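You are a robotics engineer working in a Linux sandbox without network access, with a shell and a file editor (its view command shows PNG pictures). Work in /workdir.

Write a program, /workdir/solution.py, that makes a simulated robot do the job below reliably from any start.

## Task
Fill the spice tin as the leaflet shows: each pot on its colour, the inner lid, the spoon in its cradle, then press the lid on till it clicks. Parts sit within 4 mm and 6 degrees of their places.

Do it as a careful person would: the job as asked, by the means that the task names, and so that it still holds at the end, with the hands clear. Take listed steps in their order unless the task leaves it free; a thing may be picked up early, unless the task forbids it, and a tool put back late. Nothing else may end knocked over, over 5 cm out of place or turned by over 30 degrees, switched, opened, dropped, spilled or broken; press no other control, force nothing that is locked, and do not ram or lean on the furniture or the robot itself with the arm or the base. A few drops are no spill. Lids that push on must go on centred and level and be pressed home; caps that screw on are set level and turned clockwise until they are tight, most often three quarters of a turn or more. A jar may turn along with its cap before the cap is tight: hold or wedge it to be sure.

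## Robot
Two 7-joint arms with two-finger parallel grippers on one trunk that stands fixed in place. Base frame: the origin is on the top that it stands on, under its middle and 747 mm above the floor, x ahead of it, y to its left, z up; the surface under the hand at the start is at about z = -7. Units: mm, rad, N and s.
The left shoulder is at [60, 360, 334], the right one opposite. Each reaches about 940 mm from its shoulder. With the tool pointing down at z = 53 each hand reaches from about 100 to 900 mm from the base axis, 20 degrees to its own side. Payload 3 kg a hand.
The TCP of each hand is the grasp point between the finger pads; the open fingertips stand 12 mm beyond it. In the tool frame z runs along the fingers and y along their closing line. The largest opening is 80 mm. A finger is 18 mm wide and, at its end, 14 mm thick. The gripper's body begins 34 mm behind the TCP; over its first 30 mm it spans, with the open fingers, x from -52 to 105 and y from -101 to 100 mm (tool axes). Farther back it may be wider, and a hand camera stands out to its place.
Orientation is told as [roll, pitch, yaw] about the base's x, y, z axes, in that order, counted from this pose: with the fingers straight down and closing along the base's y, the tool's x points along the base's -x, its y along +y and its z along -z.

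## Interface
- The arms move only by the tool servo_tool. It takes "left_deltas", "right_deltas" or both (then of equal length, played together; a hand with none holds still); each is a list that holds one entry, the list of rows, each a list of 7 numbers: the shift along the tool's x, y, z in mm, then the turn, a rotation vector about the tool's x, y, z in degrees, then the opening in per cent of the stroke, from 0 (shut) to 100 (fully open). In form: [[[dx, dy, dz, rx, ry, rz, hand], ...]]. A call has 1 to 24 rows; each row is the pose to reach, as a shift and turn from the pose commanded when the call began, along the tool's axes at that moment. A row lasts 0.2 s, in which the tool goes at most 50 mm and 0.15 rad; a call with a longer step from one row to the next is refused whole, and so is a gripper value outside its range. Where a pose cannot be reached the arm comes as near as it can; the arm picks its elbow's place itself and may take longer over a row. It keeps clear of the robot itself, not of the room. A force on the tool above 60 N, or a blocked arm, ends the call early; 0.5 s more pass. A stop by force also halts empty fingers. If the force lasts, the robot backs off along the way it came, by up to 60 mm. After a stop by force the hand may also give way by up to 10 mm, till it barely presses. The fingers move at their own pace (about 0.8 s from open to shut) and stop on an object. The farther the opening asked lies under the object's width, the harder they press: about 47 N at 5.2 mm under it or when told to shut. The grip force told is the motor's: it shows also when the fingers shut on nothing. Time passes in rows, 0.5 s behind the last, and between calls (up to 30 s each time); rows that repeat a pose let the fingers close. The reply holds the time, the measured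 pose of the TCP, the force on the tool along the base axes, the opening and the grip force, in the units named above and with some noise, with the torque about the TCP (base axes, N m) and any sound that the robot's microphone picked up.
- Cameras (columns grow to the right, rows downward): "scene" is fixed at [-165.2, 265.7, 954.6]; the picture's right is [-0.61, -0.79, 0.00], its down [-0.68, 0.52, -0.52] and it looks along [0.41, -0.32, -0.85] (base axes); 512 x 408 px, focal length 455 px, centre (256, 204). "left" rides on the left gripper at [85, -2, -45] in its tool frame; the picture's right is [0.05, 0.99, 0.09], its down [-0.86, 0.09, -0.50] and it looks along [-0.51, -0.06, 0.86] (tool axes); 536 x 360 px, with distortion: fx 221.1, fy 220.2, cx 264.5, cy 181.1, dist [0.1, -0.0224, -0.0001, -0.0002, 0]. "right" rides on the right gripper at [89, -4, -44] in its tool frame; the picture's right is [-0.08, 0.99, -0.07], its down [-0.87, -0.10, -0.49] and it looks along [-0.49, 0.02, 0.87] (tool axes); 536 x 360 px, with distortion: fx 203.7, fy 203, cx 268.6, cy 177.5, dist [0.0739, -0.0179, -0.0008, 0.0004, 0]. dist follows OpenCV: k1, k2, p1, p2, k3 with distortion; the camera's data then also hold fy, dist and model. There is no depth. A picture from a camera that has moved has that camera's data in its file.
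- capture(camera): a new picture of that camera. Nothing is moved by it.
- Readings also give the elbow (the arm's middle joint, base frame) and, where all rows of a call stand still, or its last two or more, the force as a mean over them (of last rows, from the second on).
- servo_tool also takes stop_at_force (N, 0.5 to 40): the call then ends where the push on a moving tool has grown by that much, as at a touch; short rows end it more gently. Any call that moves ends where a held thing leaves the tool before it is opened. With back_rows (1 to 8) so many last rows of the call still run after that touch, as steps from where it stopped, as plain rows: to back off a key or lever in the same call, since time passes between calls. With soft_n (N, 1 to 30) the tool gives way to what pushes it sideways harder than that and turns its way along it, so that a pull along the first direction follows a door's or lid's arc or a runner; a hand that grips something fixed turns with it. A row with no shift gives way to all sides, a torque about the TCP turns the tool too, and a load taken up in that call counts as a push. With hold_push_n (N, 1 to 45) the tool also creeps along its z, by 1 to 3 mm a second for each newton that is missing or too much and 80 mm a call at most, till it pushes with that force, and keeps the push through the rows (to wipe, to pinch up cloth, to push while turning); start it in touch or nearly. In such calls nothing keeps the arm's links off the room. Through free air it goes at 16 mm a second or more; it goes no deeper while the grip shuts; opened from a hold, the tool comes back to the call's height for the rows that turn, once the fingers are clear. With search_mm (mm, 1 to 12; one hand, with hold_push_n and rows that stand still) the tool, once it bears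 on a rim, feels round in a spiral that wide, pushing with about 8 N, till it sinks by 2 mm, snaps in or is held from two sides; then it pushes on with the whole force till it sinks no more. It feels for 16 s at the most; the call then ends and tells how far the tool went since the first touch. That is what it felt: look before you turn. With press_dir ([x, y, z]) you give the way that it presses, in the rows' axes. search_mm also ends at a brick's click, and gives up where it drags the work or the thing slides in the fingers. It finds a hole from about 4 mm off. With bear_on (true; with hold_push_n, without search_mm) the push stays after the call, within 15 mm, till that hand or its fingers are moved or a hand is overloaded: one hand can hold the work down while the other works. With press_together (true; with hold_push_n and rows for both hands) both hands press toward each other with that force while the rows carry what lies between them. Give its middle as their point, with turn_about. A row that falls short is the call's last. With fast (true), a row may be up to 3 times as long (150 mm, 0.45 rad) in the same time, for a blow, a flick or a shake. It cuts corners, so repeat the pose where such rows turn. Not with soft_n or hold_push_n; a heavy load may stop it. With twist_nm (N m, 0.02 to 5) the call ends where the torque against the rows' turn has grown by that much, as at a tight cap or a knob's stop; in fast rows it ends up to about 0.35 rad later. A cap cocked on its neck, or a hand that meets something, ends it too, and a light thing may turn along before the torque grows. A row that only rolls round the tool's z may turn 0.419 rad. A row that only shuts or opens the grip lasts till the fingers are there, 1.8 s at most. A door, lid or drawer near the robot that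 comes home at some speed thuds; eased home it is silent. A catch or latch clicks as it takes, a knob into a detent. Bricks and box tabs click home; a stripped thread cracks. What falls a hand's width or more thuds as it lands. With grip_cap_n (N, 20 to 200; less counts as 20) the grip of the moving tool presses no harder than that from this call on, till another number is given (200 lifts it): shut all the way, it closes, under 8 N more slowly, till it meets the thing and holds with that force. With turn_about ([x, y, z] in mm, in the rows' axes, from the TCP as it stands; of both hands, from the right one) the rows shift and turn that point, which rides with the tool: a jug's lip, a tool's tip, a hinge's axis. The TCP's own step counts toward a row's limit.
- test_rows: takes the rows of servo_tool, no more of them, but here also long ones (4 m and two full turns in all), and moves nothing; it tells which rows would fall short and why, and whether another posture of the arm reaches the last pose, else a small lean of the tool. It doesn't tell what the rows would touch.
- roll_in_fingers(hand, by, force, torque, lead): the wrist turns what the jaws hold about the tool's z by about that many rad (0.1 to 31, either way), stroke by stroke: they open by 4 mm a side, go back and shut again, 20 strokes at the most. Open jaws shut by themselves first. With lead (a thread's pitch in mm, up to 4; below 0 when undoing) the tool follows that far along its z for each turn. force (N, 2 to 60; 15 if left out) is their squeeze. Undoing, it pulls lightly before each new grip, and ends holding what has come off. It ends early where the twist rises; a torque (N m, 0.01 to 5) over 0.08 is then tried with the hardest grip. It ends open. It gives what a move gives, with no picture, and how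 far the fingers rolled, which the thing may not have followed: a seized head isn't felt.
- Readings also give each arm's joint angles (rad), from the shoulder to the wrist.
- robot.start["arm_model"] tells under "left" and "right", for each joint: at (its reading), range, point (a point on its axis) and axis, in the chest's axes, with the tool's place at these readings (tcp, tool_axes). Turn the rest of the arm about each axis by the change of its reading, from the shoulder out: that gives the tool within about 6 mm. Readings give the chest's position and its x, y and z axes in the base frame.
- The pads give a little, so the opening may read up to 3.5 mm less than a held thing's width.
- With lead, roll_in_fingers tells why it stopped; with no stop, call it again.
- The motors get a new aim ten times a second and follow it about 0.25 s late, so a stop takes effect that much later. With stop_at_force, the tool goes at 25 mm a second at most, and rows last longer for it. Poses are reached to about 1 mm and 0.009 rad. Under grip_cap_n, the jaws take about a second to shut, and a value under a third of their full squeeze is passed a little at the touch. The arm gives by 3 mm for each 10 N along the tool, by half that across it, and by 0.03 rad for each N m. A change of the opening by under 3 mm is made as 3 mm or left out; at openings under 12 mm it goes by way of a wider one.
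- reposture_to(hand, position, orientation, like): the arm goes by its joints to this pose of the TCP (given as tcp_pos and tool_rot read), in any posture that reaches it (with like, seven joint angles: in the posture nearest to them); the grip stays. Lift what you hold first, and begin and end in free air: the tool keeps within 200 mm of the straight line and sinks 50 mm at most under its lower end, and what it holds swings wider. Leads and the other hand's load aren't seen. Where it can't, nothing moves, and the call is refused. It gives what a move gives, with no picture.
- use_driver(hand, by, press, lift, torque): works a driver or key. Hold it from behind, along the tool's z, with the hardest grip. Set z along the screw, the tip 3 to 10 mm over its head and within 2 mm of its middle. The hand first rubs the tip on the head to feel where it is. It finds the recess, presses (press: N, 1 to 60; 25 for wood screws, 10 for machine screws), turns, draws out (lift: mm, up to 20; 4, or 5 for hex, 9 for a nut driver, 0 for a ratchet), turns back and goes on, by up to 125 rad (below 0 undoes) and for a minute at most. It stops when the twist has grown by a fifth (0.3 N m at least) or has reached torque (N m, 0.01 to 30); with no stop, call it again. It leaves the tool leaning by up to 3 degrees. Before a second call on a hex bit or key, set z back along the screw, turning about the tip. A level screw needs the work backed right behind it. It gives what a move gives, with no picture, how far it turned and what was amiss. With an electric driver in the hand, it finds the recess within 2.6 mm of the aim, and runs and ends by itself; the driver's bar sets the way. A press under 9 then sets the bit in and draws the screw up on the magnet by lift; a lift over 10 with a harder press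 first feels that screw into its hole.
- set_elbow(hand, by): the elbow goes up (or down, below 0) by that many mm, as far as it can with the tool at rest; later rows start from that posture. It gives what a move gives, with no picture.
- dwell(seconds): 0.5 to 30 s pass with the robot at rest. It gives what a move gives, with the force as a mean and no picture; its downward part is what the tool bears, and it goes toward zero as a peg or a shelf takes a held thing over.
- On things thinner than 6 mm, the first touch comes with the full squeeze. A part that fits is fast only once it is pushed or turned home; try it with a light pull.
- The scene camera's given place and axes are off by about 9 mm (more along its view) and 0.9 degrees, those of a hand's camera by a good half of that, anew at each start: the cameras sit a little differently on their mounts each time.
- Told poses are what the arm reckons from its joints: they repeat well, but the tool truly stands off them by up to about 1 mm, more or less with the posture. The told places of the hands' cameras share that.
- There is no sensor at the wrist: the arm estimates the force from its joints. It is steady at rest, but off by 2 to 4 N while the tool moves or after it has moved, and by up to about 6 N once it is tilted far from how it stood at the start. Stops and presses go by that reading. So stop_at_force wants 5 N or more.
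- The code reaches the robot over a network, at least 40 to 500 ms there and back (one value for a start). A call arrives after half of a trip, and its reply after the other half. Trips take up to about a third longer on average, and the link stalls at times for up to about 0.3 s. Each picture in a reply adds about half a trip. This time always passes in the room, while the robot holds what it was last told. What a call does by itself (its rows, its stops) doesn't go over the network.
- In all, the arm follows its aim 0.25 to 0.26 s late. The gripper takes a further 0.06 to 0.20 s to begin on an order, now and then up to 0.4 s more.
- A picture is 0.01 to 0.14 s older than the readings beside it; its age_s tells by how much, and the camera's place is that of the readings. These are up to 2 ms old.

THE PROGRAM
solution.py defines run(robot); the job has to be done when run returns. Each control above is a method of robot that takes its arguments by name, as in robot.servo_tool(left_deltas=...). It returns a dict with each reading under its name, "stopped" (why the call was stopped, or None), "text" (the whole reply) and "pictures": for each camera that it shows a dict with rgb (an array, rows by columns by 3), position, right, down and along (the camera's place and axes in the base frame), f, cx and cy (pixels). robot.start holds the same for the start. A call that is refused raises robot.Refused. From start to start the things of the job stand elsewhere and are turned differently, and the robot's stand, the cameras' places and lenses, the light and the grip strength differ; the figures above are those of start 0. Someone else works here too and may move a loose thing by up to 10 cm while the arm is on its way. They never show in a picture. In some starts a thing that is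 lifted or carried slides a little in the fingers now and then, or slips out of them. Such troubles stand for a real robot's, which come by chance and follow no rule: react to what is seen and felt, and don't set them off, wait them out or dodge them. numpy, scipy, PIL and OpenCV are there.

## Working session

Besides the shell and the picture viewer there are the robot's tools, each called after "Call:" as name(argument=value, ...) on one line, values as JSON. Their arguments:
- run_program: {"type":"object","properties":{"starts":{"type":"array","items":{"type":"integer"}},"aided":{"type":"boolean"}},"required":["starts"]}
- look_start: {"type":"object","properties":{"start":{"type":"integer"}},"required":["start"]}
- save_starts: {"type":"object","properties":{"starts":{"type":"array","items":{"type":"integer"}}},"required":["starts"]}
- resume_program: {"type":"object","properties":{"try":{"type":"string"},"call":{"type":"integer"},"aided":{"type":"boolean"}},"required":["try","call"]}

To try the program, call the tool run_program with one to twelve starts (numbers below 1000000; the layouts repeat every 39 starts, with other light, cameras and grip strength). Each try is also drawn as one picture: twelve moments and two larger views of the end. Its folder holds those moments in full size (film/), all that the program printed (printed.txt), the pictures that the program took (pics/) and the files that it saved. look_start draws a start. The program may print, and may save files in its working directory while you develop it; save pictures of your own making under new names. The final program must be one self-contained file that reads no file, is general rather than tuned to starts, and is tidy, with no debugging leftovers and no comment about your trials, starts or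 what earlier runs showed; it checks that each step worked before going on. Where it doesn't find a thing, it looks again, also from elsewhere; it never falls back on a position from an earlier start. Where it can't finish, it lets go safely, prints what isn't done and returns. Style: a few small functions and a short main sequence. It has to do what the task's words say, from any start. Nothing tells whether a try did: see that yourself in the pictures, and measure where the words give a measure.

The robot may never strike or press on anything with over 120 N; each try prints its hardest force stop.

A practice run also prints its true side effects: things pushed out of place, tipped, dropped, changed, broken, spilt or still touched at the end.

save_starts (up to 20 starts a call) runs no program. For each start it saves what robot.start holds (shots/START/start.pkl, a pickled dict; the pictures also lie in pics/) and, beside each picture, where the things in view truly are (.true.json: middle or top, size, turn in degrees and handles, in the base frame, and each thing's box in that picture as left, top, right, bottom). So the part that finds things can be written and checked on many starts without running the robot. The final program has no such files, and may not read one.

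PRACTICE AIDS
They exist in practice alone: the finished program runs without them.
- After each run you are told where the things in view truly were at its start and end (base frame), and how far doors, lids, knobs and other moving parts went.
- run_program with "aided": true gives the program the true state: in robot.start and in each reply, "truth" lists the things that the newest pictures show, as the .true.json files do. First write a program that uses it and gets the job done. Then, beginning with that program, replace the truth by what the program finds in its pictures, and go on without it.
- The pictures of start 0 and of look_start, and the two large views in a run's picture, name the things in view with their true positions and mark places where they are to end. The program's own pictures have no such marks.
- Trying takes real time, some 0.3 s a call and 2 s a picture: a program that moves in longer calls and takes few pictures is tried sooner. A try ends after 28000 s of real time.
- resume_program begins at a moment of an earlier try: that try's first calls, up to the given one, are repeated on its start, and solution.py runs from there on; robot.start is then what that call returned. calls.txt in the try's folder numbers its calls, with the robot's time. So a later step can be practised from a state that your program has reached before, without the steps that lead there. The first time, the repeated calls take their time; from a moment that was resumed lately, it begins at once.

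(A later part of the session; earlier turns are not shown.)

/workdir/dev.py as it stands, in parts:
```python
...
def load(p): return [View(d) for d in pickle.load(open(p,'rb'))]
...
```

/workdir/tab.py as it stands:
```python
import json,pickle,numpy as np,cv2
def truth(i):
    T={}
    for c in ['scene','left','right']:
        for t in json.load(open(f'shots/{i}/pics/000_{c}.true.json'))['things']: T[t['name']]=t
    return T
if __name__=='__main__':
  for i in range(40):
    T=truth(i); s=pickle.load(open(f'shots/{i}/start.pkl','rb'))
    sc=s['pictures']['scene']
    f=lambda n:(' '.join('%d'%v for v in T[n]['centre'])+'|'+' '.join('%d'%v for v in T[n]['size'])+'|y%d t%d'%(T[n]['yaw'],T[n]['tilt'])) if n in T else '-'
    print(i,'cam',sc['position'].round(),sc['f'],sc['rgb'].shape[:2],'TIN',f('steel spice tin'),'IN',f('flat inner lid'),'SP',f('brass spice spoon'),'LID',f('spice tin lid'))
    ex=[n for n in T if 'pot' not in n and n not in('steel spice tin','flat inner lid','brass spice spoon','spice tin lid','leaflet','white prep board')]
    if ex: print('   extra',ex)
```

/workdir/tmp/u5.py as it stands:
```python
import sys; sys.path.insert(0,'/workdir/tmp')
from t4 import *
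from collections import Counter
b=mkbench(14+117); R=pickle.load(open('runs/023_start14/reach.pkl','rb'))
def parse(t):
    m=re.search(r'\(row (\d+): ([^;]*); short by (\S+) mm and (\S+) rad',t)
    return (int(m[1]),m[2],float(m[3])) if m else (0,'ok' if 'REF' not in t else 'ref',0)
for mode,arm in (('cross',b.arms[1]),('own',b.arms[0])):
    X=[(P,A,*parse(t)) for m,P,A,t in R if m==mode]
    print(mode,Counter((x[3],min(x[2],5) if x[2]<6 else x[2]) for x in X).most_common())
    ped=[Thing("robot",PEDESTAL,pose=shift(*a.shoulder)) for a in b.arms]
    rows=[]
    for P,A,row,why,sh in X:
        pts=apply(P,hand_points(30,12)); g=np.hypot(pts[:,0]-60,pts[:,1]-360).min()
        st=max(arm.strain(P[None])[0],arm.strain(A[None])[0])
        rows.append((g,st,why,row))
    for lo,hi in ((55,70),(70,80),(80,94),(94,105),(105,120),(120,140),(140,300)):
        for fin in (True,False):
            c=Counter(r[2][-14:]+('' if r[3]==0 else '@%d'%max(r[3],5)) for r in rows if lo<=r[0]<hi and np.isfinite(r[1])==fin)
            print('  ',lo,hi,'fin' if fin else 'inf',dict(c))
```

```bash
cd /workdir && cat lg.py; cat dv.py; cat tmp/t4.py; cat tmp/t13.py; cat tmp/par.sh; ls runs | tail -20
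```

```text
#!/usr/bin/env python3
"""compact summary of dev logs"""
import sys,re,glob,numpy as np
for d in sorted(sum((glob.glob(f'/workdir/runs/{a}*') for a in sys.argv[1:]),[])):
    print('==',d.split('/')[-1]); line=''; errs=[]; tests=0
    for l in open(d+'/log.txt'):
        w=l.split()
        if not w: continue
        if 'PUT' in l: print(line,end='\n' if len(line)>40 else ' | '); line='%s %s:'%(w[0][:-2],w[2][:3]); continue
        m=re.search(r'ERR \[([^]]*)\]',l); e=np.abs(np.array(m.group(1).split(),float)).max() if m else 0
        if ' test ' in l: tests+=1; continue
        if tests and w[1] not in('servo',): line+=' t%d'%tests; tests=0
        if ' measure ' in l: line+=' %s/%s'%(w[2],w[3])
        elif w[0]=='found':
            if e>2.5 or 'MISSING' in l: line+=' ['+' '.join(w[1:])+']'
        elif ' track' in l:
            m=re.search(r'track( held)? #(\d+) (\w+) sc(\S+) mm(\S+) (\w+)',l); h,n,ok,sc,mm,nm=m.groups()
            tl=re.search(r' tilt(\S+).*ttilt (\d+)',l); dt=abs(float(tl.group(1))-float(tl.group(2))) if tl else 0
            if ok=='LOST' and (sc=='0.00' or e>15): line+=' -'
            elif ok=='LOST' or e>2 or float(sc)<.55 or float(mm)>.42 or dt>3: line+=' {#%s %s%s %s sc%s mm%s e%.1f dt%.0f}'%(n,nm,h or '',ok,sc,mm,e,dt)
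        elif 'SEEK' in l: line+=' <SEEK %s %s %s e%.0f tilt%s>'%(w[2],w[3][0],w[4],e,'/'.join(re.findall(r'tilt ?(\d+)',l)))
        elif len(w)>1 and w[1]=='move': line+=' '+(w[2][0].upper() if 'STOP' not in l else ' '.join(w[2:-1]))
        elif ' lower' in l: line+=' %s%s'%('dz' if w[2]=='ok' else 'JAM',w[4])
        elif 'seated?' in l:
            v=np.array(re.search(r'\[([^]]*)\]',l).group(1).split(),float)
            x=' %s%.1f/%.1f'%('=' if w[2]=='True' else 'NOT',*v)
            if v[0]<30 and (v[0]>1.7 or v[1]>2) and not line.endswith(x): line+=x
        elif 'TROUBLE' in l and 'held thing left' in l: pass
        elif 'TROUBLE' in l or 'REFUSED' in l: line+=' !!'+' '.join(w[:1]+w[2:]).replace('the ','')[:110]+'!!'
        elif 'held thing left' in l: line+=' SLIP'
        elif len(w)>1 and w[1]=='repos': line+=' ~'
        elif 'heard' in l: line+=' ('+re.search(r'heard: [^|]*',l).group(0).strip()+')'
        elif 'END' in l: line+=' END '+w[0]+' cpu '+w[3][:4]
        elif len(w)>1 and w[1] not in('servo','FOUND','ok'): line+='\n'+l.rstrip()
    print(line)
"""offline helpers built on the real source"""
import pickle,time,glob,json,sys,os
for f in sorted(glob.glob('/workdir/src/[a-h]_*.py')): exec(compile(open(f).read(),f,'exec'))
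np.set_printoptions(precision=2,suppress=True,linewidth=200)
class FakeArm:
    def __init__(s,side): s.side=side; s.camera_fix=np.eye(4); s.white=np.full(3,170.)
def loadshots(p):
    arms={s:FakeArm(s) for s in ('left','right')}; V=[]; T={}
    for d in pickle.load(open(p,'rb')):
        if d['rgb'].ndim<3: d['rgb']=cv2.imdecode(d['rgb'],1); arms[d['side']].camera_fix=d['fix']; arms[d['side']].white=d['white']
        a=arms[d['side']]; a.pose=d['tool']; a.opening=d['opening']; v=View(a,d); v.tag=d['tag']; v.d=d; v.truth={t['name']:t for t in d['truth'] or []}; V.append(v); T.update(v.truth)
    return arms,V,T
def draw(v,things,k=2,covers=()):
    img=cv2.resize(np.uint8(v.rgb[...,::-1]),None,fx=k,fy=k,interpolation=cv2.INTER_CUBIC)
    for t in things:
        P=apply(t.frame,silhouette(t.shape,apply(inv(t.frame),v.pose[:3,3]))[0]); P=P[visible(v,P,[t,*covers])]
        for u in (v.pixels(apply(inv(v.pose),P))+.5)*k-.5: cv2.circle(img,(int(u[0]*16),int(u[1]*16)),12,(0,255,0),-1,cv2.LINE_AA,4)
    return img
def desc(t): return '%s c%s foot%.1f yaw%.1f tilt%.1f'%(t.name[:8],apply(t.pose,np.array([0,0,t.height/2])).round(1),t.pose[2,3],np.degrees(heading(t.pose)),np.degrees(np.arccos(min(1,t.pose[2,2]))))
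SH={'tin':TIN,'inner lid':INNER_LID,'spoon':SPOON,'lid':LID}
TN={'tin':'steel spice tin','lid':'spice tin lid','inner lid':'flat inner lid','spoon':'brass spice spoon'}
def world(v):
    """bench-like state as it was when the picture was taken"""
    d=v.d; v.arm.camera_fix=d['fix']; v.arm.white=d['white']
    b=Bench.__new__(Bench); W=dict(zip('purple orange yellow red green black blue'.split(),WELLS))
    col={'tin':None,'inner lid':POT_COLOURS['black'],'spoon':BRASS,'lid':WALNUT}; st={'tin':None,'inner lid':shift(z=LEDGE),'spoon':CRADLE,'lid':shift(z=LID_SEAT)}
    for c in W: col[c+' pot']=POT_COLOURS[c]; st[c+' pot']=shift(*W[c],FLOOR)
    b.T={n:Thing(n,SH.get(n,POT),d['scale'],p,col[n],st[n]) for n,p in d['things'].items()}
    b.tin=b.T['tin']; b.parts=[t for n,t in b.T.items() if n!='tin']; b.seated=[b.T[n] for n in d['seated']]; b.layout=d['layout']
    b.arm=v.arm; v.arm.look=lambda:v; v.arm.load=None; b.dead_ends=[]
    return b
def tru(v,n): return v.truth.get(TN.get(n,n.replace(' pot',' spice pot')))
def crop(v,t,covers,size=360,marks=True):
    u=v.pixels(apply(inv(v.pose),t.corners)); c=(u.min(0)+u.max(0))/2; h=(u.max(0)-u.min(0)).max()*.62; k=size/(2*h)
    img=cv2.warpAffine(np.uint8(np.clip(v.rgb[...,::-1]/255,0,1)**.7*255),np.array([[k,0,-k*(c[0]-h)],[0,k,-k*(c[1]-h)]]),(size,size),flags=cv2.INTER_CUBIC)
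    P=apply(t.frame,silhouette(t.shape,apply(inv(t.frame),v.pose[:3,3]))[0]); P=P[visible(v,P,[t,*covers])]
    for p in (v.pixels(apply(inv(v.pose),P))-c+h)*k if marks else []: cv2.circle(img,(int(p[0]*16),int(p[1]*16)),16,(0,255,0),-1,cv2.LINE_AA,4)
    return img
def sheet(tiles,n,f='/workdir/tmp/a.png'):
    tiles=list(tiles)
    while len(tiles)%n: tiles.append(0*tiles[0])
    cv2.imwrite(f,np.vstack([np.hstack(tiles[k:k+n]) for k in range(0,len(tiles),n)]))
import sys; sys.path.insert(0,'/workdir')
from dv import *
from tab import truth
class Rb: pass
def mkbench(i):
    T=truth(i)
    if 'steel spice tin' not in T: return None
    r=Rb(); r.start=pickle.load(open(f'shots/{i}/start.pkl','rb')); b=Bench(r)
    t=T['steel spice tin']; s=t['size'][0]/200
    def P(t,h): return shift(*t['centre'][:2],t['centre'][2]-t['size'][2]/2)@turn(z=np.radians(t['yaw']))
    b.tin=Thing('tin',TIN,s,P(t,0)); b.layout=b.tin.pose
    W=dict(zip('purple orange yellow red green black blue'.split(),WELLS))
    for n,tn,S,seat in [(c,c+' spice pot',POT,shift(*W[c],4)) for c in POT_COLOURS]+[('inner','flat inner lid',INNER_LID,shift(z=60)),('spoon','brass spice spoon',SPOON,CRADLE),('lid','spice tin lid',LID,shift(z=64))]:
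        if tn in T: b.parts.append(Thing(n,S,s,P(T[tn],0),None,seat))
    return b
if __name__=='__main__':
  for i in range(39):
    b=mkbench(i)
    if not b: continue
    out=[]; t0=time.time(); b.arm=b.arms[0]
    for p in b.parts:
        a=best_arm(b,p,b.goal(p))
        if a is None:
            try: st=stopover(b,p); out.append(p.name[:3]+':RELAY')
            except Trouble: out.append(p.name[:3]+':NONE')
        else:
            c,tk,lv=b.options(a,p,b.goal(p))[0]; b.arm=a
            out.append('%s:%s%d/%d'%(p.name[:3],a.side[0].upper(),c,round(np.degrees(np.arcsin(lv[2,0])))))
        p.pose=b.goal(p)
    print(i,b.tin.pose[:2,3].round(),' '.join(out),round(time.time()-t0,1))
import sys; sys.path.insert(0,'/workdir/tmp')
from t4 import *
def md(b,p,a,st):
    m=b.best_move(a,p,st); return '%s%d/%d,%d'%(a.side[0].upper(),m.cost,np.degrees(np.arccos(-m.take[2,2]))+.5,np.degrees(np.arccos(-m.leave[2,2]))+.5)+(' w%d'%m.opening if p.is_toppled else '')
for i in list(range(39))[int(sys.argv[1])::2]:
    b=mkbench(131 if i==14 else i); out=[]; t0=time.time()
    if not b: continue
    if i==14: b.parts[1].pose=pickle.load(open('runs/021_start14/shots.pkl','rb'))[30]['things']['red pot']
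    if i==35: b.parts[1].pose=pickle.load(open('runs/021_start35/shots.pkl','rb'))[25]['things']['red pot']
    for p in b.parts:
        s=p.name[:3]+':'
        if p.shape is SPOON and b.parts[-3].shape is not INNER_LID: continue
        for _ in range(3):
            try: a,st=next_move(b,p)
            except Trouble: s+='NONE'; break
            s+=md(b,p,a,st); b.arm=a; p.pose=b.goal(p,st)
            if st is None: break
            s+='>'
        out.append(s)
    print(i,' '.join(out),round(time.time()-t0,1))
#!/bin/bash
cd /workdir; export OMP_NUM_THREADS=1; f=$1; shift
python3 $f 0 "$@" > tmp/o0.txt 2>&1 & python3 $f 1 "$@" > tmp/o1.txt 2>&1; wait; cat tmp/o0.txt tmp/o1.txt
021_start27
021_start29
021_start3
021_start34
021_start35
021_start4
021_start7
023_start14
024_start14
024_start23
024_start24
024_start26
024_start27
024_start28
024_start29
024_start31
024_start32
024_start34
024_start36
024_start38
```

```bash
cd /workdir && grep -n "PUT red" -A22 runs/024_start14/log.txt | cut -c1-330 | head -50; grep -n found runs/024_start14/log.txt
```

```text
66: 147.6 PUT red pot
67- 147.6   seated? False [343.9  19.8] (0.0s)
68- 147.6   move right STOPOVER [310.4 202.3  10.7] (0.9s)
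69- 150.7      servo l [320.3 -39.8 320.2] rot [ -0.   1. -54.] F [ 0.3 -0.4 -0.8] w 23.8 q [ 0.5 -0.2  0.5  2.3  0.1  1.  -0. ] 
70- 154.4      repos l [492.  631.8 319.9] rot [ 0. -0. 32.] F [-1.2 -1.  -0.3] w 23.8 q [ 0.7 -0.3 -1.2  2.2 -0.4  1.1  0.3] 
71- 158.3      repos r [108.5 117.4 320.2] rot [ -0.   0. 152.] F [0.5 1.1 1.2] w 80.1 q [ 1.5 -0.2  0.   2.3 -0.   1.  -1.2] 
72- 158.3      test right hand would fall short: row 7, 8 (row 7: the arm would meet the robot's body; short by 95.0 mm and 0.0 rad; another posture of the arm reaches the last pose)
73- 158.3      test right hand would fall short: row 7, 8 (row 7: the arm would meet the robot's body; short by 95.0 mm and 0.0 rad; another posture of the arm reaches the last pose)
74- 158.3      test right hand would fall short: row 7, 8 (row 7: the arm would meet the robot's body; short by 95.0 mm and 0.0 rad; another posture of the arm reaches the last pose)
75- 158.3      test right hand would fall short: row 7, 8 (row 7: the arm would meet the robot's body; short by 95.0 mm and 0.0 rad; another posture of the arm reaches the last pose)
76- 158.3      test right hand would fall short: row 7, 8 (row 7: the arm would meet the robot's body; short by 95.0 mm and 0.0 rad; another posture of the arm reaches the last pose)
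77- 158.3      test right hand would fall short: row 7, 8 (row 7: the arm would meet the robot's body; short by 95.0 mm and 0.0 rad; another posture of the arm reaches the last pose)
78- 158.3      test right hand would fall short: row 7, 8 (row 7: the arm would meet the robot's body; short by 95.0 mm and 0.0 rad; another posture of the arm reaches the last pose)
79- 158.3      test right hand would fall short: row 7, 8 (row 7: the arm would meet the robot's body; short by 95.0 mm and 0.0 rad; another posture of the arm reaches the last pose)
80- 158.3      test right hand would fall short: row 7, 8 (row 7: the arm would meet the robot's body; short by 95.0 mm and 0.0 rad; another posture of the arm reaches the last pose)
81- 158.3      test right hand would fall short: row 7, 8 (row 7: the arm would meet the robot's body; short by 95.0 mm and 0.0 rad; another posture of the arm reaches the last pose)
82- 158.3      test right hand would fall short: row 7, 8 (row 7: the arm would meet the robot's body; short by 95.0 mm and 0.0 rad; another posture of the arm reaches the last pose)
83- 158.3      test right hand would fall short: row 7, 8 (row 7: the arm would meet the robot's body; short by 95.0 mm and 0.0 rad; another posture of the arm reaches the last pose)
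84- 158.3      test right hand would fall short: row 7, 8 (row 7: the arm would meet the robot's body; short by 95.0 mm and 0.0 rad; another posture of the arm reaches the last pose)
85- 158.3      test right hand would fall short: row 7, 8 (row 7: the arm would meet the robot's body; short by 95.0 mm and 0.0 rad; another posture of the arm reaches the last pose)
86- 158.3      test right hand would fall short: row 7, 8 (row 7: the arm would meet the robot's body; short by 95.0 mm and 0.0 rad; another posture of the arm reaches the last pose)
87- 158.3 TROUBLE the right arm can't move the red pot
88- 163.2      servo r [108.6 117.3 344.7] rot [ -0.   0. 152.] F [-0.2  1.6 -0.4] w 80.1 q [ 1.5 -0.2  0.   2.3  0.   1.1 -1.2] 
30:         found tin c[319.  -38.4  47.9] yaw-83.2 tilt0.0 ERR [ 0.  -0.4 -0.1] dyaw -0.2 ttilt 0
31:         found purple pot c[418.9 271.1  37.7] yaw2.8 tilt0.0 ERR [-0.1 -0.9 -0.3] ttilt 0
32:         found red pot c[130.7 246.9  32.7] yaw-2.9 tilt19.8 ERR [-0.3 -1.1 -0.3] ttilt 20
33:         found yellow pot c[486.4  -8.3  36.4] yaw-0.3 tilt0.0 ERR [ 0.4 -0.3 -1.6] ttilt 0
34:         found orange pot c[158.2 185.7  36.6] yaw10.4 tilt0.0 ERR [-0.8 -0.3 -1.4] ttilt 0
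35:         found green pot c[267.2 301.4  37.7] yaw-1.2 tilt0.0 ERR [ 0.2 -0.6 -0.3] ttilt 0
36:         found blue pot c[413.9 190.   36.6] yaw12.6 tilt0.0 ERR [-0.1  0.  -1.4] ttilt 0
37:         found black pot c[382.4 357.   26.4] yaw0.6 tilt0.0 ERR [-0.6 -1.   0.4] ttilt 0
38:         found inner lid c[ 437.2 -258.9   20. ] yaw10.0 tilt0.0 ERR [ 0.2 -0.9 -0. ] dyaw -0.0 ttilt 0
39:         found spoon c[ 265.5 -250.8   20.5] yaw-72.1 tilt0.0 ERR [ 4.5 -0.8 -1.5] dyaw 10.9 ttilt 0
40:         found lid c[ 325.5 -469.2   32. ] yaw0.2 tilt0.0 ERR [-0.5 -0.2 -1. ] ttilt 0 (52.2s)
```

```bash
cd /workdir && ls runs/024_start14 runs/024_start14/film; cat shots/131/pics/*scene*.true.json | head -c 2500
```

```text
runs/024_start14:
calls.txt
film
film.png
log.txt
pics
printed.txt
shots.pkl
solution.py

runs/024_start14/film:
00_0s.png
01_17s.png
02_46s.png
03_63s.png
04_85s.png
05_140s.png
06_168s.png
07_210s.png
08_248s.png
09_295s.png
10_370s.png
11_421s.png
{"time_s": 0.0, "things": [{"name": "yellow spice pot", "centre": [486.0, -8.0, 38.0], "size": [55.0, 55.0, 53.0], "yaw": -170.0, "tilt": 0, "foot_top_z": [11.0, 64.0], "box": [274, 176, 293, 197]}, {"name": "red spice pot", "centre": [128.0, 248.0, 33.0], "size": [55.0, 55.0, 53.0], "yaw": 152.0, "tilt": 18, "foot_top_z": [-4.0, 69.0], "box": [126, 166, 146, 180]}, {"name": "green spice pot", "centre": [267.0, 302.0, 38.0], "size": [55.0, 55.0, 53.0], "yaw": -72.0, "tilt": 0, "foot_top_z": [11.0, 64.0], "box": [165, 145, 183, 164]}, {"name": "black spice pot", "centre": [383.0, 358.0, 26.0], "size": [55.0, 55.0, 53.0], "yaw": 119.0, "tilt": 0, "foot_top_z": [0.0, 53.0], "box": [192, 131, 209, 150]}, {"name": "blue spice pot", "centre": [414.0, 190.0, 38.0], "size": [55.0, 55.0, 53.0], "yaw": -154.0, "tilt": 0, "foot_top_z":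 [11.0, 64.0], "box": [222, 149, 239, 169]}, {"name": "orange spice pot", "centre": [159.0, 186.0, 38.0], "size": [55.0, 55.0, 53.0], "yaw": -90.0, "tilt": 0, "foot_top_z": [11.0, 64.0]}, {"name": "purple spice pot", "centre": [419.0, 272.0, 38.0], "size": [55.0, 55.0, 53.0], "yaw": 92.0, "tilt": 0, "foot_top_z": [11.0, 64.0], "box": [212, 137, 230, 156]}, {"name": "flat inner lid", "centre": [437.0, -258.0, 20.0], "size": [192.0, 192.0, 19.0], "yaw": 10.0, "tilt": 0, "foot_top_z": [11.0, 30.0], "box": [281, 225, 359, 283]}, {"name": "brass spice spoon", "centre": [261.0, -250.0, 22.0], "size": [88.0, 24.0, 8.0], "yaw": -83.0, "tilt": 0, "foot_top_z": [18.0, 26.0], "box": [243, 261, 268, 287]}, {"name": "spice tin lid", "centre": [326.0, -469.0, 33.0], "size": [209.0, 209.0, 44.0], "yaw": -32.0, "tilt": 0, "foot_top_z": [11.0, 55.0], "box": [284, 290, 390, 388]}, {"name": "white prep board", "centre": [357.0, -112.0, 9.0], "size": [854.0, 331.0, 18.0], "yaw": -83.0, "tilt": 0, "foot_top_z": [0.0, 18.0], "box": [144, 141, 436, 393]}, {"name": "steel spice tin", "centre": [319.0, -38.0, 48.0], "size": [200.0, 200.0, 74.0], "yaw": -83.0, "tilt": 0, "foot_top_z": [11.0, 85.0], "box": [197, 172, 274, 242]}]}
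```

Call:
look_start(start=14)

```text
clock: 0.0
left_tcp_pos: [500.0, 387.7, 319.1]
left_tool_rot: [0.0, 0.0, 0.002]
left_force: [0.0, 0.0, 0.0]
left_torque: [0.0, 0.0, 0.0]
left_opening: 80.1
left_grip_force: 0.1
left_joint angles: [-0.063, -0.305, 0.0, 2.436, 0.0, 1.012, -0.063]
left_elbow: [44.0, 359.0, 659.8]
right_tcp_pos: [694.4, -359.6, 240.6]
right_tool_rot: [0.0, 0.0, 0.0]
right_force: [0.0, 0.0, 0.0]
right_torque: [0.0, 0.0, 0.0]
right_opening: 80.1
right_grip_force: 0.1
right_joint angles: [0.002, 0.349, -0.002, 1.84, 0.0, 0.953, 0.0]
right_elbow: [245.9, -360.0, 602.9]
chest position: [0.1, -0.0, 334.1]
chest axes: [[1.0, 0.0, 0.0], [0.0, 1.0, 0.0], [0.0, 0.0, 1.0]]
pictures: runs/025_start14/pics/000_scene.png, runs/025_start14/pics/000_right.png, runs/025_start14/pics/000_left.png
```

View /workdir/runs/025_start14/pics/000_scene.png

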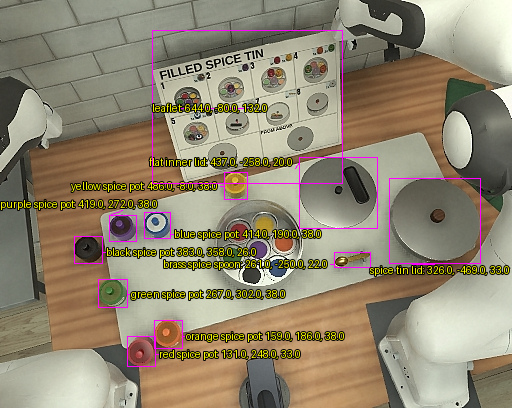

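```bash
cd /workdir && cp -r src src_bak24 && grep -n "PUT blue" -A14 runs/024_start27/log.txt | cut -c1-300 | head -40; grep -n found runs/024_start27/log.txt; grep "repos l" runs/024_start27/log.txt | cut -c1-200 | head -20
```

```text
182: 305.8 PUT blue pot
183- 305.8   seated? False [216.   0.] (0.0s)
184- 305.8   move left STOPOVER [323.1 108.6   6.1] (0.6s)
185- 313.3      servo l [228.3 611.1 154.2] rot [-0. 10. 44.] F [ 0.   0.9 -0.1] w 31.5 q [-1.4 -0.3  0.4  2.9  0.2  0.7 -0.3] 
186- 313.3   track #47 ok sc0.75 mm0.13 blue pot c[226.9 610.7  33.8] yaw-1.2 tilt0.0 ERR [-1.1 -0.3 -0.2] ttilt 0 (0.1s)
187- 316.2      servo l [227.2 610.7 154.9] rot [ 0. 10. 43.] F [ 0.7  0.1 -0.6] w 31.5 q [-1.4 -0.3  0.4  2.9  0.2  0.7 -0.3] 
188- 319.5      servo l [230.6 614.7  89.8] rot [ 0. 10. 44.] F [0.3 0.3 1.5] w 31.5 q [-1.4 -0.1  0.5  2.9 -0.   0.5 -0.2] 
189- 319.5   track #48 ok sc0.77 mm0.15 blue pot c[227.1 610.6  34. ] yaw-1.3 tilt0.0 ERR [-0.9 -0.4  0. ] ttilt 0 (0.1s)
190- 322.5      servo l [227.3 610.5  58.7] rot [ 0. 10. 44.] F [-0.1  0.1  0.9] w 31.5 q [-1.4  0.1  0.4  2.9 -0.2  0.3 -0. ] 
191- 324.4      servo l [227.4 610.5  58.7] rot [ 0. 10. 44.] F [ 0.  -0.1  1.3] w 15.6 q [-1.4  0.1  0.4  2.9 -0.2  0.3 -0. ] 
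192- 326.3      servo l [227.2 610.1 155.7] rot [ 0. 10. 44.] F [-0.1  0.3 -1.7] w 15.6 q [-1.4 -0.4  0.5  2.9  0.2  0.7 -0.3] 
193- 332.0      servo l [326.8 130.6 156.8] rot [ -0.  10. -28.] F [-0.6  1.6 -0.8] w 15.6 q [-0.4 -0.4  1.2  2.7  0.6  0.8 -0.2] 
194- 333.0      servo l [323.3 107.9 155.5] rot [ -0.  10. -30.] F [ 1.   1.  -0.5] w 15.6 q [-0.4 -0.4  1.3  2.7  0.5  0.8 -0.2] 
195- 333.0   track held #49 ok sc0.77 mm-1.00 blue pot c[322.8 107.8 130.7] yaw-92.3 tilt0.0 ERR [-0.2  0.8 -0.3] ttilt 1 (0.1s)
196- 337.9      servo l [323.8 109.4  75.5] rot [ -0.  10. -30.] F [-1.3  1.5  0. ] w 15.6 q [-1.2 -0.3  2.1  2.7  0.6  0.6 -0.2] 
28:         found tin c[305.9 428.8  45. ] yaw-90.5 tilt0.0 ERR [-0.1 -0.2  0. ] dyaw 0.5 ttilt 0
29:         found purple pot c[351.5 686.8  34.2] yaw-2.1 tilt0.0 ERR [-0.5 -0.2  0.2] ttilt 0
30:         found red pot c[409.7 571.6  33.7] yaw21.5 tilt0.0 ERR [-1.3 -0.4 -0.3] ttilt 0
31:         found yellow pot c[235.4 730.1  33.8] yaw3.0 tilt0.0 ERR [-0.6 -0.9 -0.2] ttilt 0
32:         found orange pot c[438.8 755.3  33.2] yaw8.0 tilt0.0 ERR [-0.2  0.3 -0.8] ttilt 0
33:         found green pot c[447.7 658.   33.4] yaw8.7 tilt0.0 ERR [-1.3 -0.  -0.6] ttilt 0
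34:         found blue pot c[227.1 611.   33.9] yaw-1.2 tilt0.0 ERR [-0.9  0.  -0.1] ttilt 0
35:         found black pot c[318.7 817.4  21.8] yaw-2.9 tilt0.0 ERR [-0.3  0.4 -1.2] ttilt 0
36:         found inner lid c[417.8 227.9  15.7] yaw72.7 tilt0.0 ERR [-0.2  0.9 -0.3] dyaw -0.3 ttilt 0
37:         found spoon c[220.8 221.2  16.9] yaw-90.7 tilt0.0 ERR [-1.2  0.2 -0.1] dyaw 0.3 ttilt 0
38:         found lid c[237.3 -30.8  28.2] yaw15.2 tilt6.0 ERR [-0.7  1.2  0.2] ttilt 5 (49.5s)
  15.7      repos l [568.1 319.9 319.5] rot [ 0.  0. -4.] F [-0.9 -0.3  0. ] w 80.1 q [ 0.5 -0.1 -0.4  2.2 -0.1  1.   0. ] 
  35.1      repos l [350.4 779.7 320. ] rot [ 0.  0. 55.] F [0.6 0.4 1.5] w 80.1 q [-0.4 -0.1 -0.6  2.2 -0.1  1.   0.1] 
  53.6      repos l [437.8 398.4 319.6] rot [-0.  0. 52.] F [-0.7 -0.4 -1. ] w 80.1 q [-0.1 -0.5  0.   2.6  0.   1.   0.8] 
 274.9      repos l [440.9 652.4 319.5] rot [ -0.   0. -67.] F [ 0.  -1.3  1.3] w 24.4 q [-0.6 -0.2 -0.1  2.3 -0.   1.  -1.8] 
 354.5      repos l [349.5 779.9 319.7] rot [ 0.  0. 55.] F [ 0.8  0.2 -0.3] w 24.7 q [-0.5 -0.1 -0.5  2.2 -0.1  1.   0. ] 
```

```bash
cd /workdir && sed -n '197,235p' runs/024_start27/log.txt | cut -c1-260; ./lg.py 024_start27 | cut -c1-700; python3 - <<'E'
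import pickle,numpy as np
s=pickle.load(open('shots/27/start.pkl','rb'))
m=s['arm_model']['left']
for k,v in m.items(): print(k,np.round(v,3).tolist())
E
```

```text
 339.6      servo l [323.6 108.7  66.3] rot [  0.  10. -30.] F [0.  0.8 1.3] w 15.6 q [-1.3 -0.3  2.2  2.7  0.7  0.6 -0.3] 
 341.9      servo l [323.9 108.6  58.7] rot [  0.  10. -30.] F [-0.5  0.2  0.9] w 15.6 q [-1.3 -0.4  2.2  2.7  0.7  0.5 -0.3] stopped in row 7 (left hand): TOUCH
 341.9   lower ok dz 0.1 (0.1s)
 343.4      servo l [323.9 108.6  58.7] rot [  0.  10. -30.] F [-0.4  0.2  0.4] w 24.7 q [-1.3 -0.4  2.2  2.7  0.7  0.5 -0.3] 
 344.5      servo l [327.4 106.5  83.1] rot [  0.  10. -30.] F [-0.1  0.6 -1.1] w 24.7 q [-1.2 -0.3  2.1  2.7  0.6  0.6 -0.2] 
 346.3      servo l [327.9 106.4 154.9] rot [ -0.  10. -30.] F [-1.3  0.2 -1.3] w 24.7 q [-1.2  0.3  1.9  2.7 -0.4  0.8  0.5] 
 346.3   track #51 ok sc0.72 mm0.23 blue pot c[323.1 108.3  34.1] yaw-91.0 tilt0.0 ERR [0.1 1.3 0.1] ttilt 0 (0.1s)
 346.3   seated? False [297.5   0. ] (0.0s)
 346.3   seated? False [297.5   0. ] (0.0s)
 346.3   move right (0.5s)
 349.0      servo l [328.  106.8 320.2] rot [ -0.  10. -30.] F [-0.4  0.4 -1.5] w 24.7 q [-1.5  0.7  2.3  2.5 -0.4  1.3  0.6] 
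 354.5      repos l [349.5 779.9 319.7] rot [ 0.  0. 55.] F [ 0.8  0.2 -0.3] w 24.7 q [-0.5 -0.1 -0.5  2.2 -0.1  1.   0. ] 
 358.1      repos r [294.8  58.1 319.9] rot [ -0.   0. 164.] F [ 0.7 -0.4  1.9] w 80.1 q [ 1.1 -0.2  0.   2.3  0.   1.  -1.8] 
 358.1      test right hand would fall short: row 14, 15, 16, 17, 18 (row 14: the arm would meet the other arm; short by 55.0 mm and 0.035 rad; another posture of the arm reaches the last pose)
 358.1      test right hand would fall short: row 14, 15, 16, 17, 18 (row 14: the arm would meet the other arm; short by 55.0 mm and 0.035 rad; another posture of the arm reaches the last pose)
 358.1      test right hand would fall short: row 14, 15, 16, 17, 18 (row 14: the arm would meet the other arm; short by 55.0 mm and 0.035 rad; another posture of the arm reaches the last pose)
 358.1      test right hand would fall short: row 14, 15, 16, 17, 18 (row 14: the arm would meet the other arm; short by 55.0 mm and 0.035 rad; another posture of the arm reaches the last pose)
 358.1      test right hand would fall short: row 14, 15, 16, 17, 18 (row 14: the arm would meet the other arm; short by 55.0 mm and 0.035 rad; another posture of the arm reaches the last pose)
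 358.1      test right hand would fall short: row 14, 15, 16, 17, 18 (row 14: the arm would meet the other arm; short by 55.0 mm and 0.035 rad; another posture of the arm reaches the last pose)
 358.1      test right hand would fall short: row 14, 15, 16, 17, 18 (row 14: the arm would meet the other arm; short by 55.0 mm and 0.035 rad; another posture of the arm reaches the last pose)
 358.1      test right hand would fall short: row 14, 15, 16, 17, 18 (row 14: the arm would meet the other arm; short by 55.0 mm and 0.035 rad; another posture of the arm reaches the last pose)
 358.1      test right hand would fall short: row 14, 15, 16, 17, 18 (row 14: the arm would meet the other arm; short by 55.0 mm and 0.035 rad; another posture of the arm reaches the last pose)
 358.1      test right hand would fall short: row 14, 15, 16, 17, 18 (row 14: the arm would meet the other arm; short by 55.0 mm and 0.035 rad; another posture of the arm reaches the last pose)
 358.1      test right hand would fall short: row 14, 15, 16, 17, 18 (row 14: the arm would meet the other arm; short by 55.0 mm and 0.035 rad; another posture of the arm reaches the last pose)
 358.1      test right hand would fall short: row 14, 15, 16, 17, 18 (row 14: the arm would meet the other arm; short by 55.0 mm and 0.035 rad; another posture of the arm reaches the last pose)
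 358.1      test right hand would fall short: row 14, 15, 16, 17, 18 (row 14: the arm would meet the other arm; short by 55.0 mm and 0.035 rad; another posture of the arm reaches the last pose)
 358.1      test right hand would fall short: row 14, 15, 16, 17, 18 (row 14: the arm would meet the other arm; short by 55.0 mm and 0.035 rad; another posture of the arm reaches the last pose)
 358.1      test right hand would fall short: row 14, 15, 16, 17, 18 (row 14: the arm would meet the other arm; short by 55.0 mm and 0.035 rad; another posture of the arm reaches the last pose)
 358.1 TROUBLE the right arm can't move the blue pot
 363.4      servo r [294.9  57.8 345.1] rot [ -0.   0. 164.] F [ 0.  -0.1  0.2] w 80.1 q [ 1.  -0.2  0.   2.3  0.   1.1 -1.8] 
 364.6      servo r [295.   57.9 344.8] rot [ -0.   0. 164.] F [ 0.  -0.1  0.2] w 80.1 q [ 1.  -0.2  0.   2.3  0.   1.1 -1.8] 
 369.5      servo r [334.5 128.7 210.8] rot [ 0. 20. 61.] F [ 0.4 -1.8  1.7] w 80.1 q [ 1.   0.4  0.   1.8 -0.   1.3  0. ] 
 375.6      servo r [359.4 118.3 249.1] rot [   0.    6. -164.] F [1.  0.1 0. ] w 80.1 q [ 0.8  0.1  0.3  2.2 -0.1  0.8 -2.3] 
 381.7      servo r [300.2 118.4 248. ] rot [ 2.  2. 28.] F [ 0.6 -0.2  1.6] w 80.1 q [0.9 0.1 0.2 2.2 0.1 0.9 0.6] 
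 383.6      servo r [287.6 117.1 248.1] rot [  0.   6. -14.] F [-0.3  0.1  2.1] w 80.1 q [0.9 0.1 0.2 2.2 0.1 0.9 1.3] 
 383.6   SEEK #56 True blue pot c[323.  107.1  34.6] yaw4.9 tilt0.0 ERR [0.  0.1 0.6] ttilt 0 (0.7s)
 383.6   track #56 ok sc0.72 mm0.25 tin c[307.  430.5  45. ] yaw-90.2 tilt0.0 ERR [0.  1.5 0. ] dyaw 0.8 ttilt 0 (0.2s)
 383.6   seated? False [299.4   0. ] (0.0s)
 383.6   move right (0.5s)
== 024_start27
 ~ ~ ~ s1.051/sc0.81 ~ ~ ~ s1.052/sc0.80 | 73 pur: L dz1.1 | 135 red: L dz0.9 | 167 yel: L - !!177.5 way to yellow pot has changed!! <SEEK #31 T yellow e0 tilt0/0> L dz0.3
230 ora: L dz0.6 | 266 gre: L t1 ~ dz1.0 | 305 blu: left STOPOVER [323.1 108.6 6.1] dz0.1 R ~ ~ t15 !!358.1 right arm can't move blue pot!! <SEEK #56 T blue e1 tilt0/0> R t1 ~ t15 !!392.1 right arm can't move blue pot!! <SEEK #61 T blue e0 tilt0/0> {#61 tin ok sc0.73 mm0.25 e3.0 dt0} R t1 ~ t15 !!420.2 right arm can't move blue pot!! <SEEK #66 T blue e1 tilt0/0> - R t1 ~ t15 !!453.1 right arm can't move blue pot!! <SEEK #72 T blue e0 tilt0/0> R t1 ~ t15 !!478.9 right arm can't move blue pot!! <SEEK #77 T blue e0 tilt0/0> {#77 tin ok sc0.74 mm0.25 e3.8 dt0} R t1 ~ t15 !!505.0 right arm can't move blue pot!! <SEEK #82 T blue e0 tilt0/0> R t1 ~ t15 !!538.6 right arm can't move blue pot!! <SEEK 
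at [-0.289, -0.829, -0.02, 2.758, -0.015, 1.213, -0.295]
range [[-2.862, 2.862], [-1.728, 1.728], [-2.862, 2.862], [0.105, 3.037], [-2.862, 2.862], [-0.576, 3.124], [-3.648, 2.077]]
point [[60.0, 360.0, 0.0], [60.0, 360.0, 0.0], [-163.2, 293.6, 213.6], [-110.3, 311.1, 274.4], [260.9, 426.1, 217.0], [260.9, 426.1, 217.0], [345.0, 451.8, 109.9]]
axis [[0.0, 0.0, -1.0], [-0.285, 0.958, 0.0], [0.706, 0.21, -0.676], [-0.298, 0.954, -0.015], [-0.895, -0.274, 0.351], [-0.293, 0.956, -0.001], [0.0, 0.001, 1.0]]Traceback (most recent call last):
  File "<stdin>", line 4, in <module>
    return _wrapfunc(a, 'round', decimals=decimals, out=out)
    return _wrapit(obj, method, *args, **kwds)
    result = getattr(arr, method)(*args, **kwds)
numpy._core._exceptions._UFuncOutputCastingError: Cannot cast ufunc 'multiply' output from dtype('float64') to dtype('bool') with casting rule 'same_kind'
```

```bash
cd /workdir && cat tmp/x4.py; cat tmp/u7.py; grep -n "" runs/024_start14/calls.txt | sed -n '60,100p' | cut -c1-120
```

```text
import pickle
def run(robot):
    b=Bench(robot); b.layout=shift(320,-38,10)@turn(z=-np.pi/2); b.tin=Thing('tin',TIN,1.0,b.layout)
    rng=np.random.default_rng(1); out=[]
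    for arm,mode in ((b.arms[1],'cross'),(b.arms[0],'own')):
        b.use(arm); other=b.arms[0]
        print(mode,robot.dwell(seconds=.5)['left_joint angles'])
        S=[]
        while len(S)<1100:
            r=rng.uniform(115,260); be=np.radians(rng.uniform(-80,15) if mode=='cross' else rng.uniform(-60,60))
            lean=np.radians(rng.uniform(-40,65)); side=np.radians(rng.uniform(-20,20))*(rng.random()<.4)
            P=shift(60+r*np.cos(be),360+r*np.sin(be),rng.choice([25,55,55,90]))@turn(z=rng.uniform(0,6.283))@turn(y=lean)@turn(x=side)@DOWN
            pts=apply(P,hand_points(30,12)); 
            if np.hypot(pts[:,0]-60,pts[:,1]-360).min()<55: continue
            roll=arm.polar(P)[5]+arm.sign*np.pi/4
            if abs(roll)>2.95: continue
            if mode=='cross' and not np.isfinite(arm.strain(P[None])[0]) and abs(roll)<2.75: continue
            fl=apply(P,np.array([0,0,-207.]))
            if mode=='own' and np.hypot(fl[0]-60,fl[1]-360)<215: continue
            S.append((round(roll/.8),round(arm.polar(P)[0]/.7) if mode=='own' else 0,P))
        S.sort(key=lambda s:s[:2]); last=None
        for k1,k2,P in S:
            if (k1,k2)!=last:
                last=(k1,k2)
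                try: arm.reposture(arm.unpolar(1.15 if mode=='cross' else k2*.7,480 if mode=='cross' else 380,HIGH,0,0,np.clip(k1*.8,-2.6,2.6)-arm.sign*np.pi/4)); b.aside.pop(arm,None)
                except Trouble as e: print(e)
            try: t=robot.test_rows(**arm.rows([*arm.route(arm.pose,b.above(P)),P]))['text']
            except robot.Refused as e: t='REFUSED'+str(e)
            out.append((mode,P,b.above(P),t))
    pickle.dump(out,open('reach.pkl','wb'))
exec(open('tmp/u5.py').read().split("for mode,arm")[0])
arm=b.arms[1]; rows=[]
for m,P,A,t in R:
    if m!='cross': continue
    row,why,sh=parse(t)
    p=apply(A,hand_points(80,12))-(60,360,0); g=np.hypot(p[:,0],p[:,1]).min()
    fl=apply(A,np.array([0,0,-207.]))-arm.shoulder; ax=A[:3,:2]; w=fl-88*ax@unit(fl[:2]@ax[:2])+arm.shoulder
    if g>88: rows.append((np.hypot(w[0]-60,w[1]-360),'other' in why,g))
rows=np.array(rows)
for lo in range(120,300,15): s=rows[(rows[:,0]>=lo)&(rows[:,0]<lo+15)]; print(lo,len(s),s[:,1].sum(),s[s[:,1]>0,2].round())
arms,V,T=loadshots('runs/021_start14/shots.pkl'); print(V[30].d['things']['red pot'])
60:60 80.9 s capture
61:61 81.2 s test_rows
62:62 85.0 s servo_tool
63:63 85.2 s capture
64:64 115.5 s test_rows
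65:65 115.8 s test_rows
66:66 118.9 s servo_tool
67:67 119.1 s capture
68:68 119.5 s test_rows
69:69 119.7 s test_rows
70:70 121.6 s servo_tool
71:71 124.8 s servo_tool
72:72 125.0 s capture
73:73 127.9 s servo_tool
74:74 129.7 s servo_tool
75:75 131.6 s servo_tool
76:76 131.7 s test_rows
77:77 135.4 s servo_tool
78:78 135.6 s capture
79:79 139.5 s servo_tool
80:80 141.2 s servo_tool
81:81 143.3 s servo_tool
82:82 144.8 s servo_tool
83:83 145.9 s servo_tool
84:84 146.1 s capture
85:85 147.6 s servo_tool
86:86 147.7 s capture
87:87 149.2 s test_rows
88:88 150.7 s servo_tool
89:89 154.4 s reposture_to
90:90 158.3 s reposture_to
91:91 158.6 s test_rows
92:92 158.8 s test_rows
93:93 159.1 s test_rows
94:94 159.3 s test_rows
95:95 159.6 s test_rows
96:96 159.8 s test_rows
97:97 160.1 s test_rows
98:98 160.3 s test_rows
99:99 160.6 s test_rows
100:100 160.9 s test_rows
```

```bash
cd /workdir && grep -n "PUT spoon" -A32 runs/024_start32/log.txt | cut -c1-280 | head -60
```

```text
283: 367.9 PUT spoon
284- 367.9   seated? False [206.6   1.3] (0.0s)
285- 367.9   move right (0.1s)
286- 372.7      servo r [ 220.4 -274.3  140.3] rot [ 0. 45. 94.] F [ 1.4 -1.9  0.2] w 24.8 q [ 0.8 -0.3  0.1  3.  -0.5  1.1 -0.3] 
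287- 372.7   track #61 ok sc0.51 mm0.20 spoon c[ 221.5 -273.4   14.8] yaw-86.0 tilt4.2 ERR [ 0.5 -0.4 -0.2] dyaw 1.0 ttilt 0 (0.1s)
288- 375.9      servo r [ 218.8 -248.5  139.2] rot [-4. 35. 91.] F [ 1.9 -2.1  1.4] w 37.8 q [ 1.7 -0.6 -0.9  3.  -0.9  1.3 -0. ] 
289- 380.0      servo r [ 217.1 -230.    55.4] rot [-4. 35. 92.] F [ 0.9 -0.1  2. ] w 37.8 q [ 1.9  0.1 -0.9  3.  -0.6  0.7 -0.1] 
290- 380.0   track #62 ok sc0.59 mm0.24 spoon c[ 221.8 -273.2   12.3] yaw-86.3 tilt10.4 ERR [ 0.8 -0.2 -2.7] dyaw 0.7 ttilt 0 (0.1s)
291- 382.6      servo r [ 218.2 -249.6   28.8] rot [-10.  31.  88.] F [0.3 0.1 0.7] w 37.8 q [ 1.5  0.2 -0.6  3.  -0.9  0.5  0.2] 
292- 384.2      servo r [ 218.1 -249.7   28.7] rot [-10.  31.  88.] F [0.4 0.2 0.8] w 21.2 q [ 1.5  0.2 -0.6  3.  -0.9  0.5  0.2] 
293- 385.2      servo r [ 218.3 -249.4   41.9] rot [-9. 31. 89.] F [ 0.9 -0.5  1.4] w 21.2 q [ 0.9  0.1 -0.1  3.  -1.   0.6  0.2] right hand out of reach, approached as far as the arm can: row 2 (row 2: joint 4 at its end (1 is at the shoulder); short by 19.0 mm and 0.0 rad)
294- 385.2 TROUBLE the right arm stopped: out of reach
295- 386.4      servo r [ 218.3 -249.3   41.8] rot [-9. 31. 89.] F [ 0.6 -0.5  1.4] w 21.2 q [ 0.9  0.1 -0.1  3.  -1.   0.6  0.2] 
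296- 387.3      servo r [ 218.1 -249.4   42.7] rot [-9. 31. 89.] F [ 0.8 -0.7  1.3] w 21.2 q [ 0.7  0.1  0.1  3.  -1.   0.6  0.2] right hand out of reach, approached as far as the arm can: row 1 (row 1: joint 4 at its end (1 is at the shoulder); short by 12.0 mm and 0.0 rad)
297- 387.3 TROUBLE the right arm stopped: out of reach
298- 388.5      servo r [ 218.1 -249.4   42.6] rot [-9. 31. 89.] F [ 1.1 -0.6  1.2] w 21.2 q [ 0.7  0.1  0.1  3.  -1.   0.6  0.2] 
299- 389.2      servo r [ 217.9 -249.4   43.8] rot [-9. 31. 89.] F [ 0.9 -0.6  1.6] w 21.2 q [ 0.7  0.1  0.1  3.  -1.   0.6  0.2] right hand out of reach, approached as far as the arm can: row 1 (row 1: joint 4 at its end (1 is at the shoulder); short by 13.0 mm and 0.0 rad)
300- 389.2 TROUBLE the right arm stopped: out of reach
301- 390.4      servo r [ 218.  -249.4   43.8] rot [-9. 31. 89.] F [ 0.9 -0.4  1.4] w 21.2 q [ 0.7  0.1  0.1  3.  -1.   0.6  0.2] 
302- 391.3      servo r [ 217.9 -249.5   44.5] rot [-10.  32.  88.] F [ 0.1 -1.4  0.5] w 21.2 q [ 0.7  0.1  0.1  3.  -1.   0.6  0.2] right hand out of reach, approached as far as the arm can: row 1 (row 1: joint 4 at its end (1 is at the shoulder); short by 13.0 mm and 0.0 rad)
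303- 391.3 TROUBLE the right arm stopped: out of reach
304- 392.5      servo r [ 217.9 -249.3   44.6] rot [-10.  32.  88.] F [ 1.2 -1.2  0.8] w 21.2 q [ 0.7  0.1  0.1  3.  -1.   0.6  0.2] 
305- 393.3      servo r [ 217.9 -249.3   44.6] rot [-10.  32.  88.] F [ 1.1 -1.3  1.1] w 21.2 q [ 0.7  0.1  0.1  3.  -1.   0.6  0.2] right hand out of reach, approached as far as the arm can: row 1 (row 1: joint 4 at its end (1 is at the shoulder); short by 13.0 mm and 0.0 rad)
306- 393.3 TROUBLE the right arm stopped: out of reach
307- 394.5      servo r [ 219.  -249.    44.8] rot [-10.  32.  88.] F [-0.3 -0.9  1. ] w 21.2 q [ 0.7  0.1  0.1  3.  -1.   0.6  0.2] 
308- 395.2      servo r [ 219.1 -248.9   45.4] rot [-10.  32.  88.] F [-0.4 -0.8  0.7] w 21.2 q [ 0.7  0.1  0.1  3.  -1.   0.6  0.2] right hand out of reach, approached as far as the arm can: row 1 (row 1: joint 4 at its end (1 is at the shoulder); short by 13.0 mm and 0.0 rad)
309- 395.2 TROUBLE the right arm stopped: out of reach
310- 396.4      servo r [ 219.1 -248.9   45.4] rot [-10.  32.  88.] F [-0.3 -0.8  0.7] w 21.2 q [ 0.7  0.1  0.1  3.  -1.   0.6  0.2] 
311- 397.2      servo r [ 219.4 -248.2   46.1] rot [-10.  32.  88.] F [ 0.9 -0.5 -0.5] w 21.2 q [ 0.7  0.   0.1  3.  -1.   0.6  0.2] right hand out of reach, approached as far as the arm can: row 1 (row 1: joint 4 at its end (1 is at the shoulder); short by 13.0 mm and 0.0 rad)
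312- 397.2 TROUBLE the right arm stopped: out of reach
313- 398.4      servo r [ 219.2 -248.5   46. ] rot [-10.  32.  88.] F [ 0.9 -0.3  0.2] w 21.2 q [ 0.7  0.   0.1  3.  -1.   0.6  0.2] 
314- 399.2      servo r [ 219.2 -248.4   47. ] rot [-10.  32.  88.] F [0.8 0.3 0.8] w 21.2 q [ 0.7  0.   0.1  3.  -1.   0.6  0.2] right hand out of reach, approached as far as the arm can: row 1 (row 1: joint 4 at its end (1 is at the shoulder); short by 13.0 mm and 0.0 rad)
315- 399.2 TROUBLE the right arm stopped: out of reach
```

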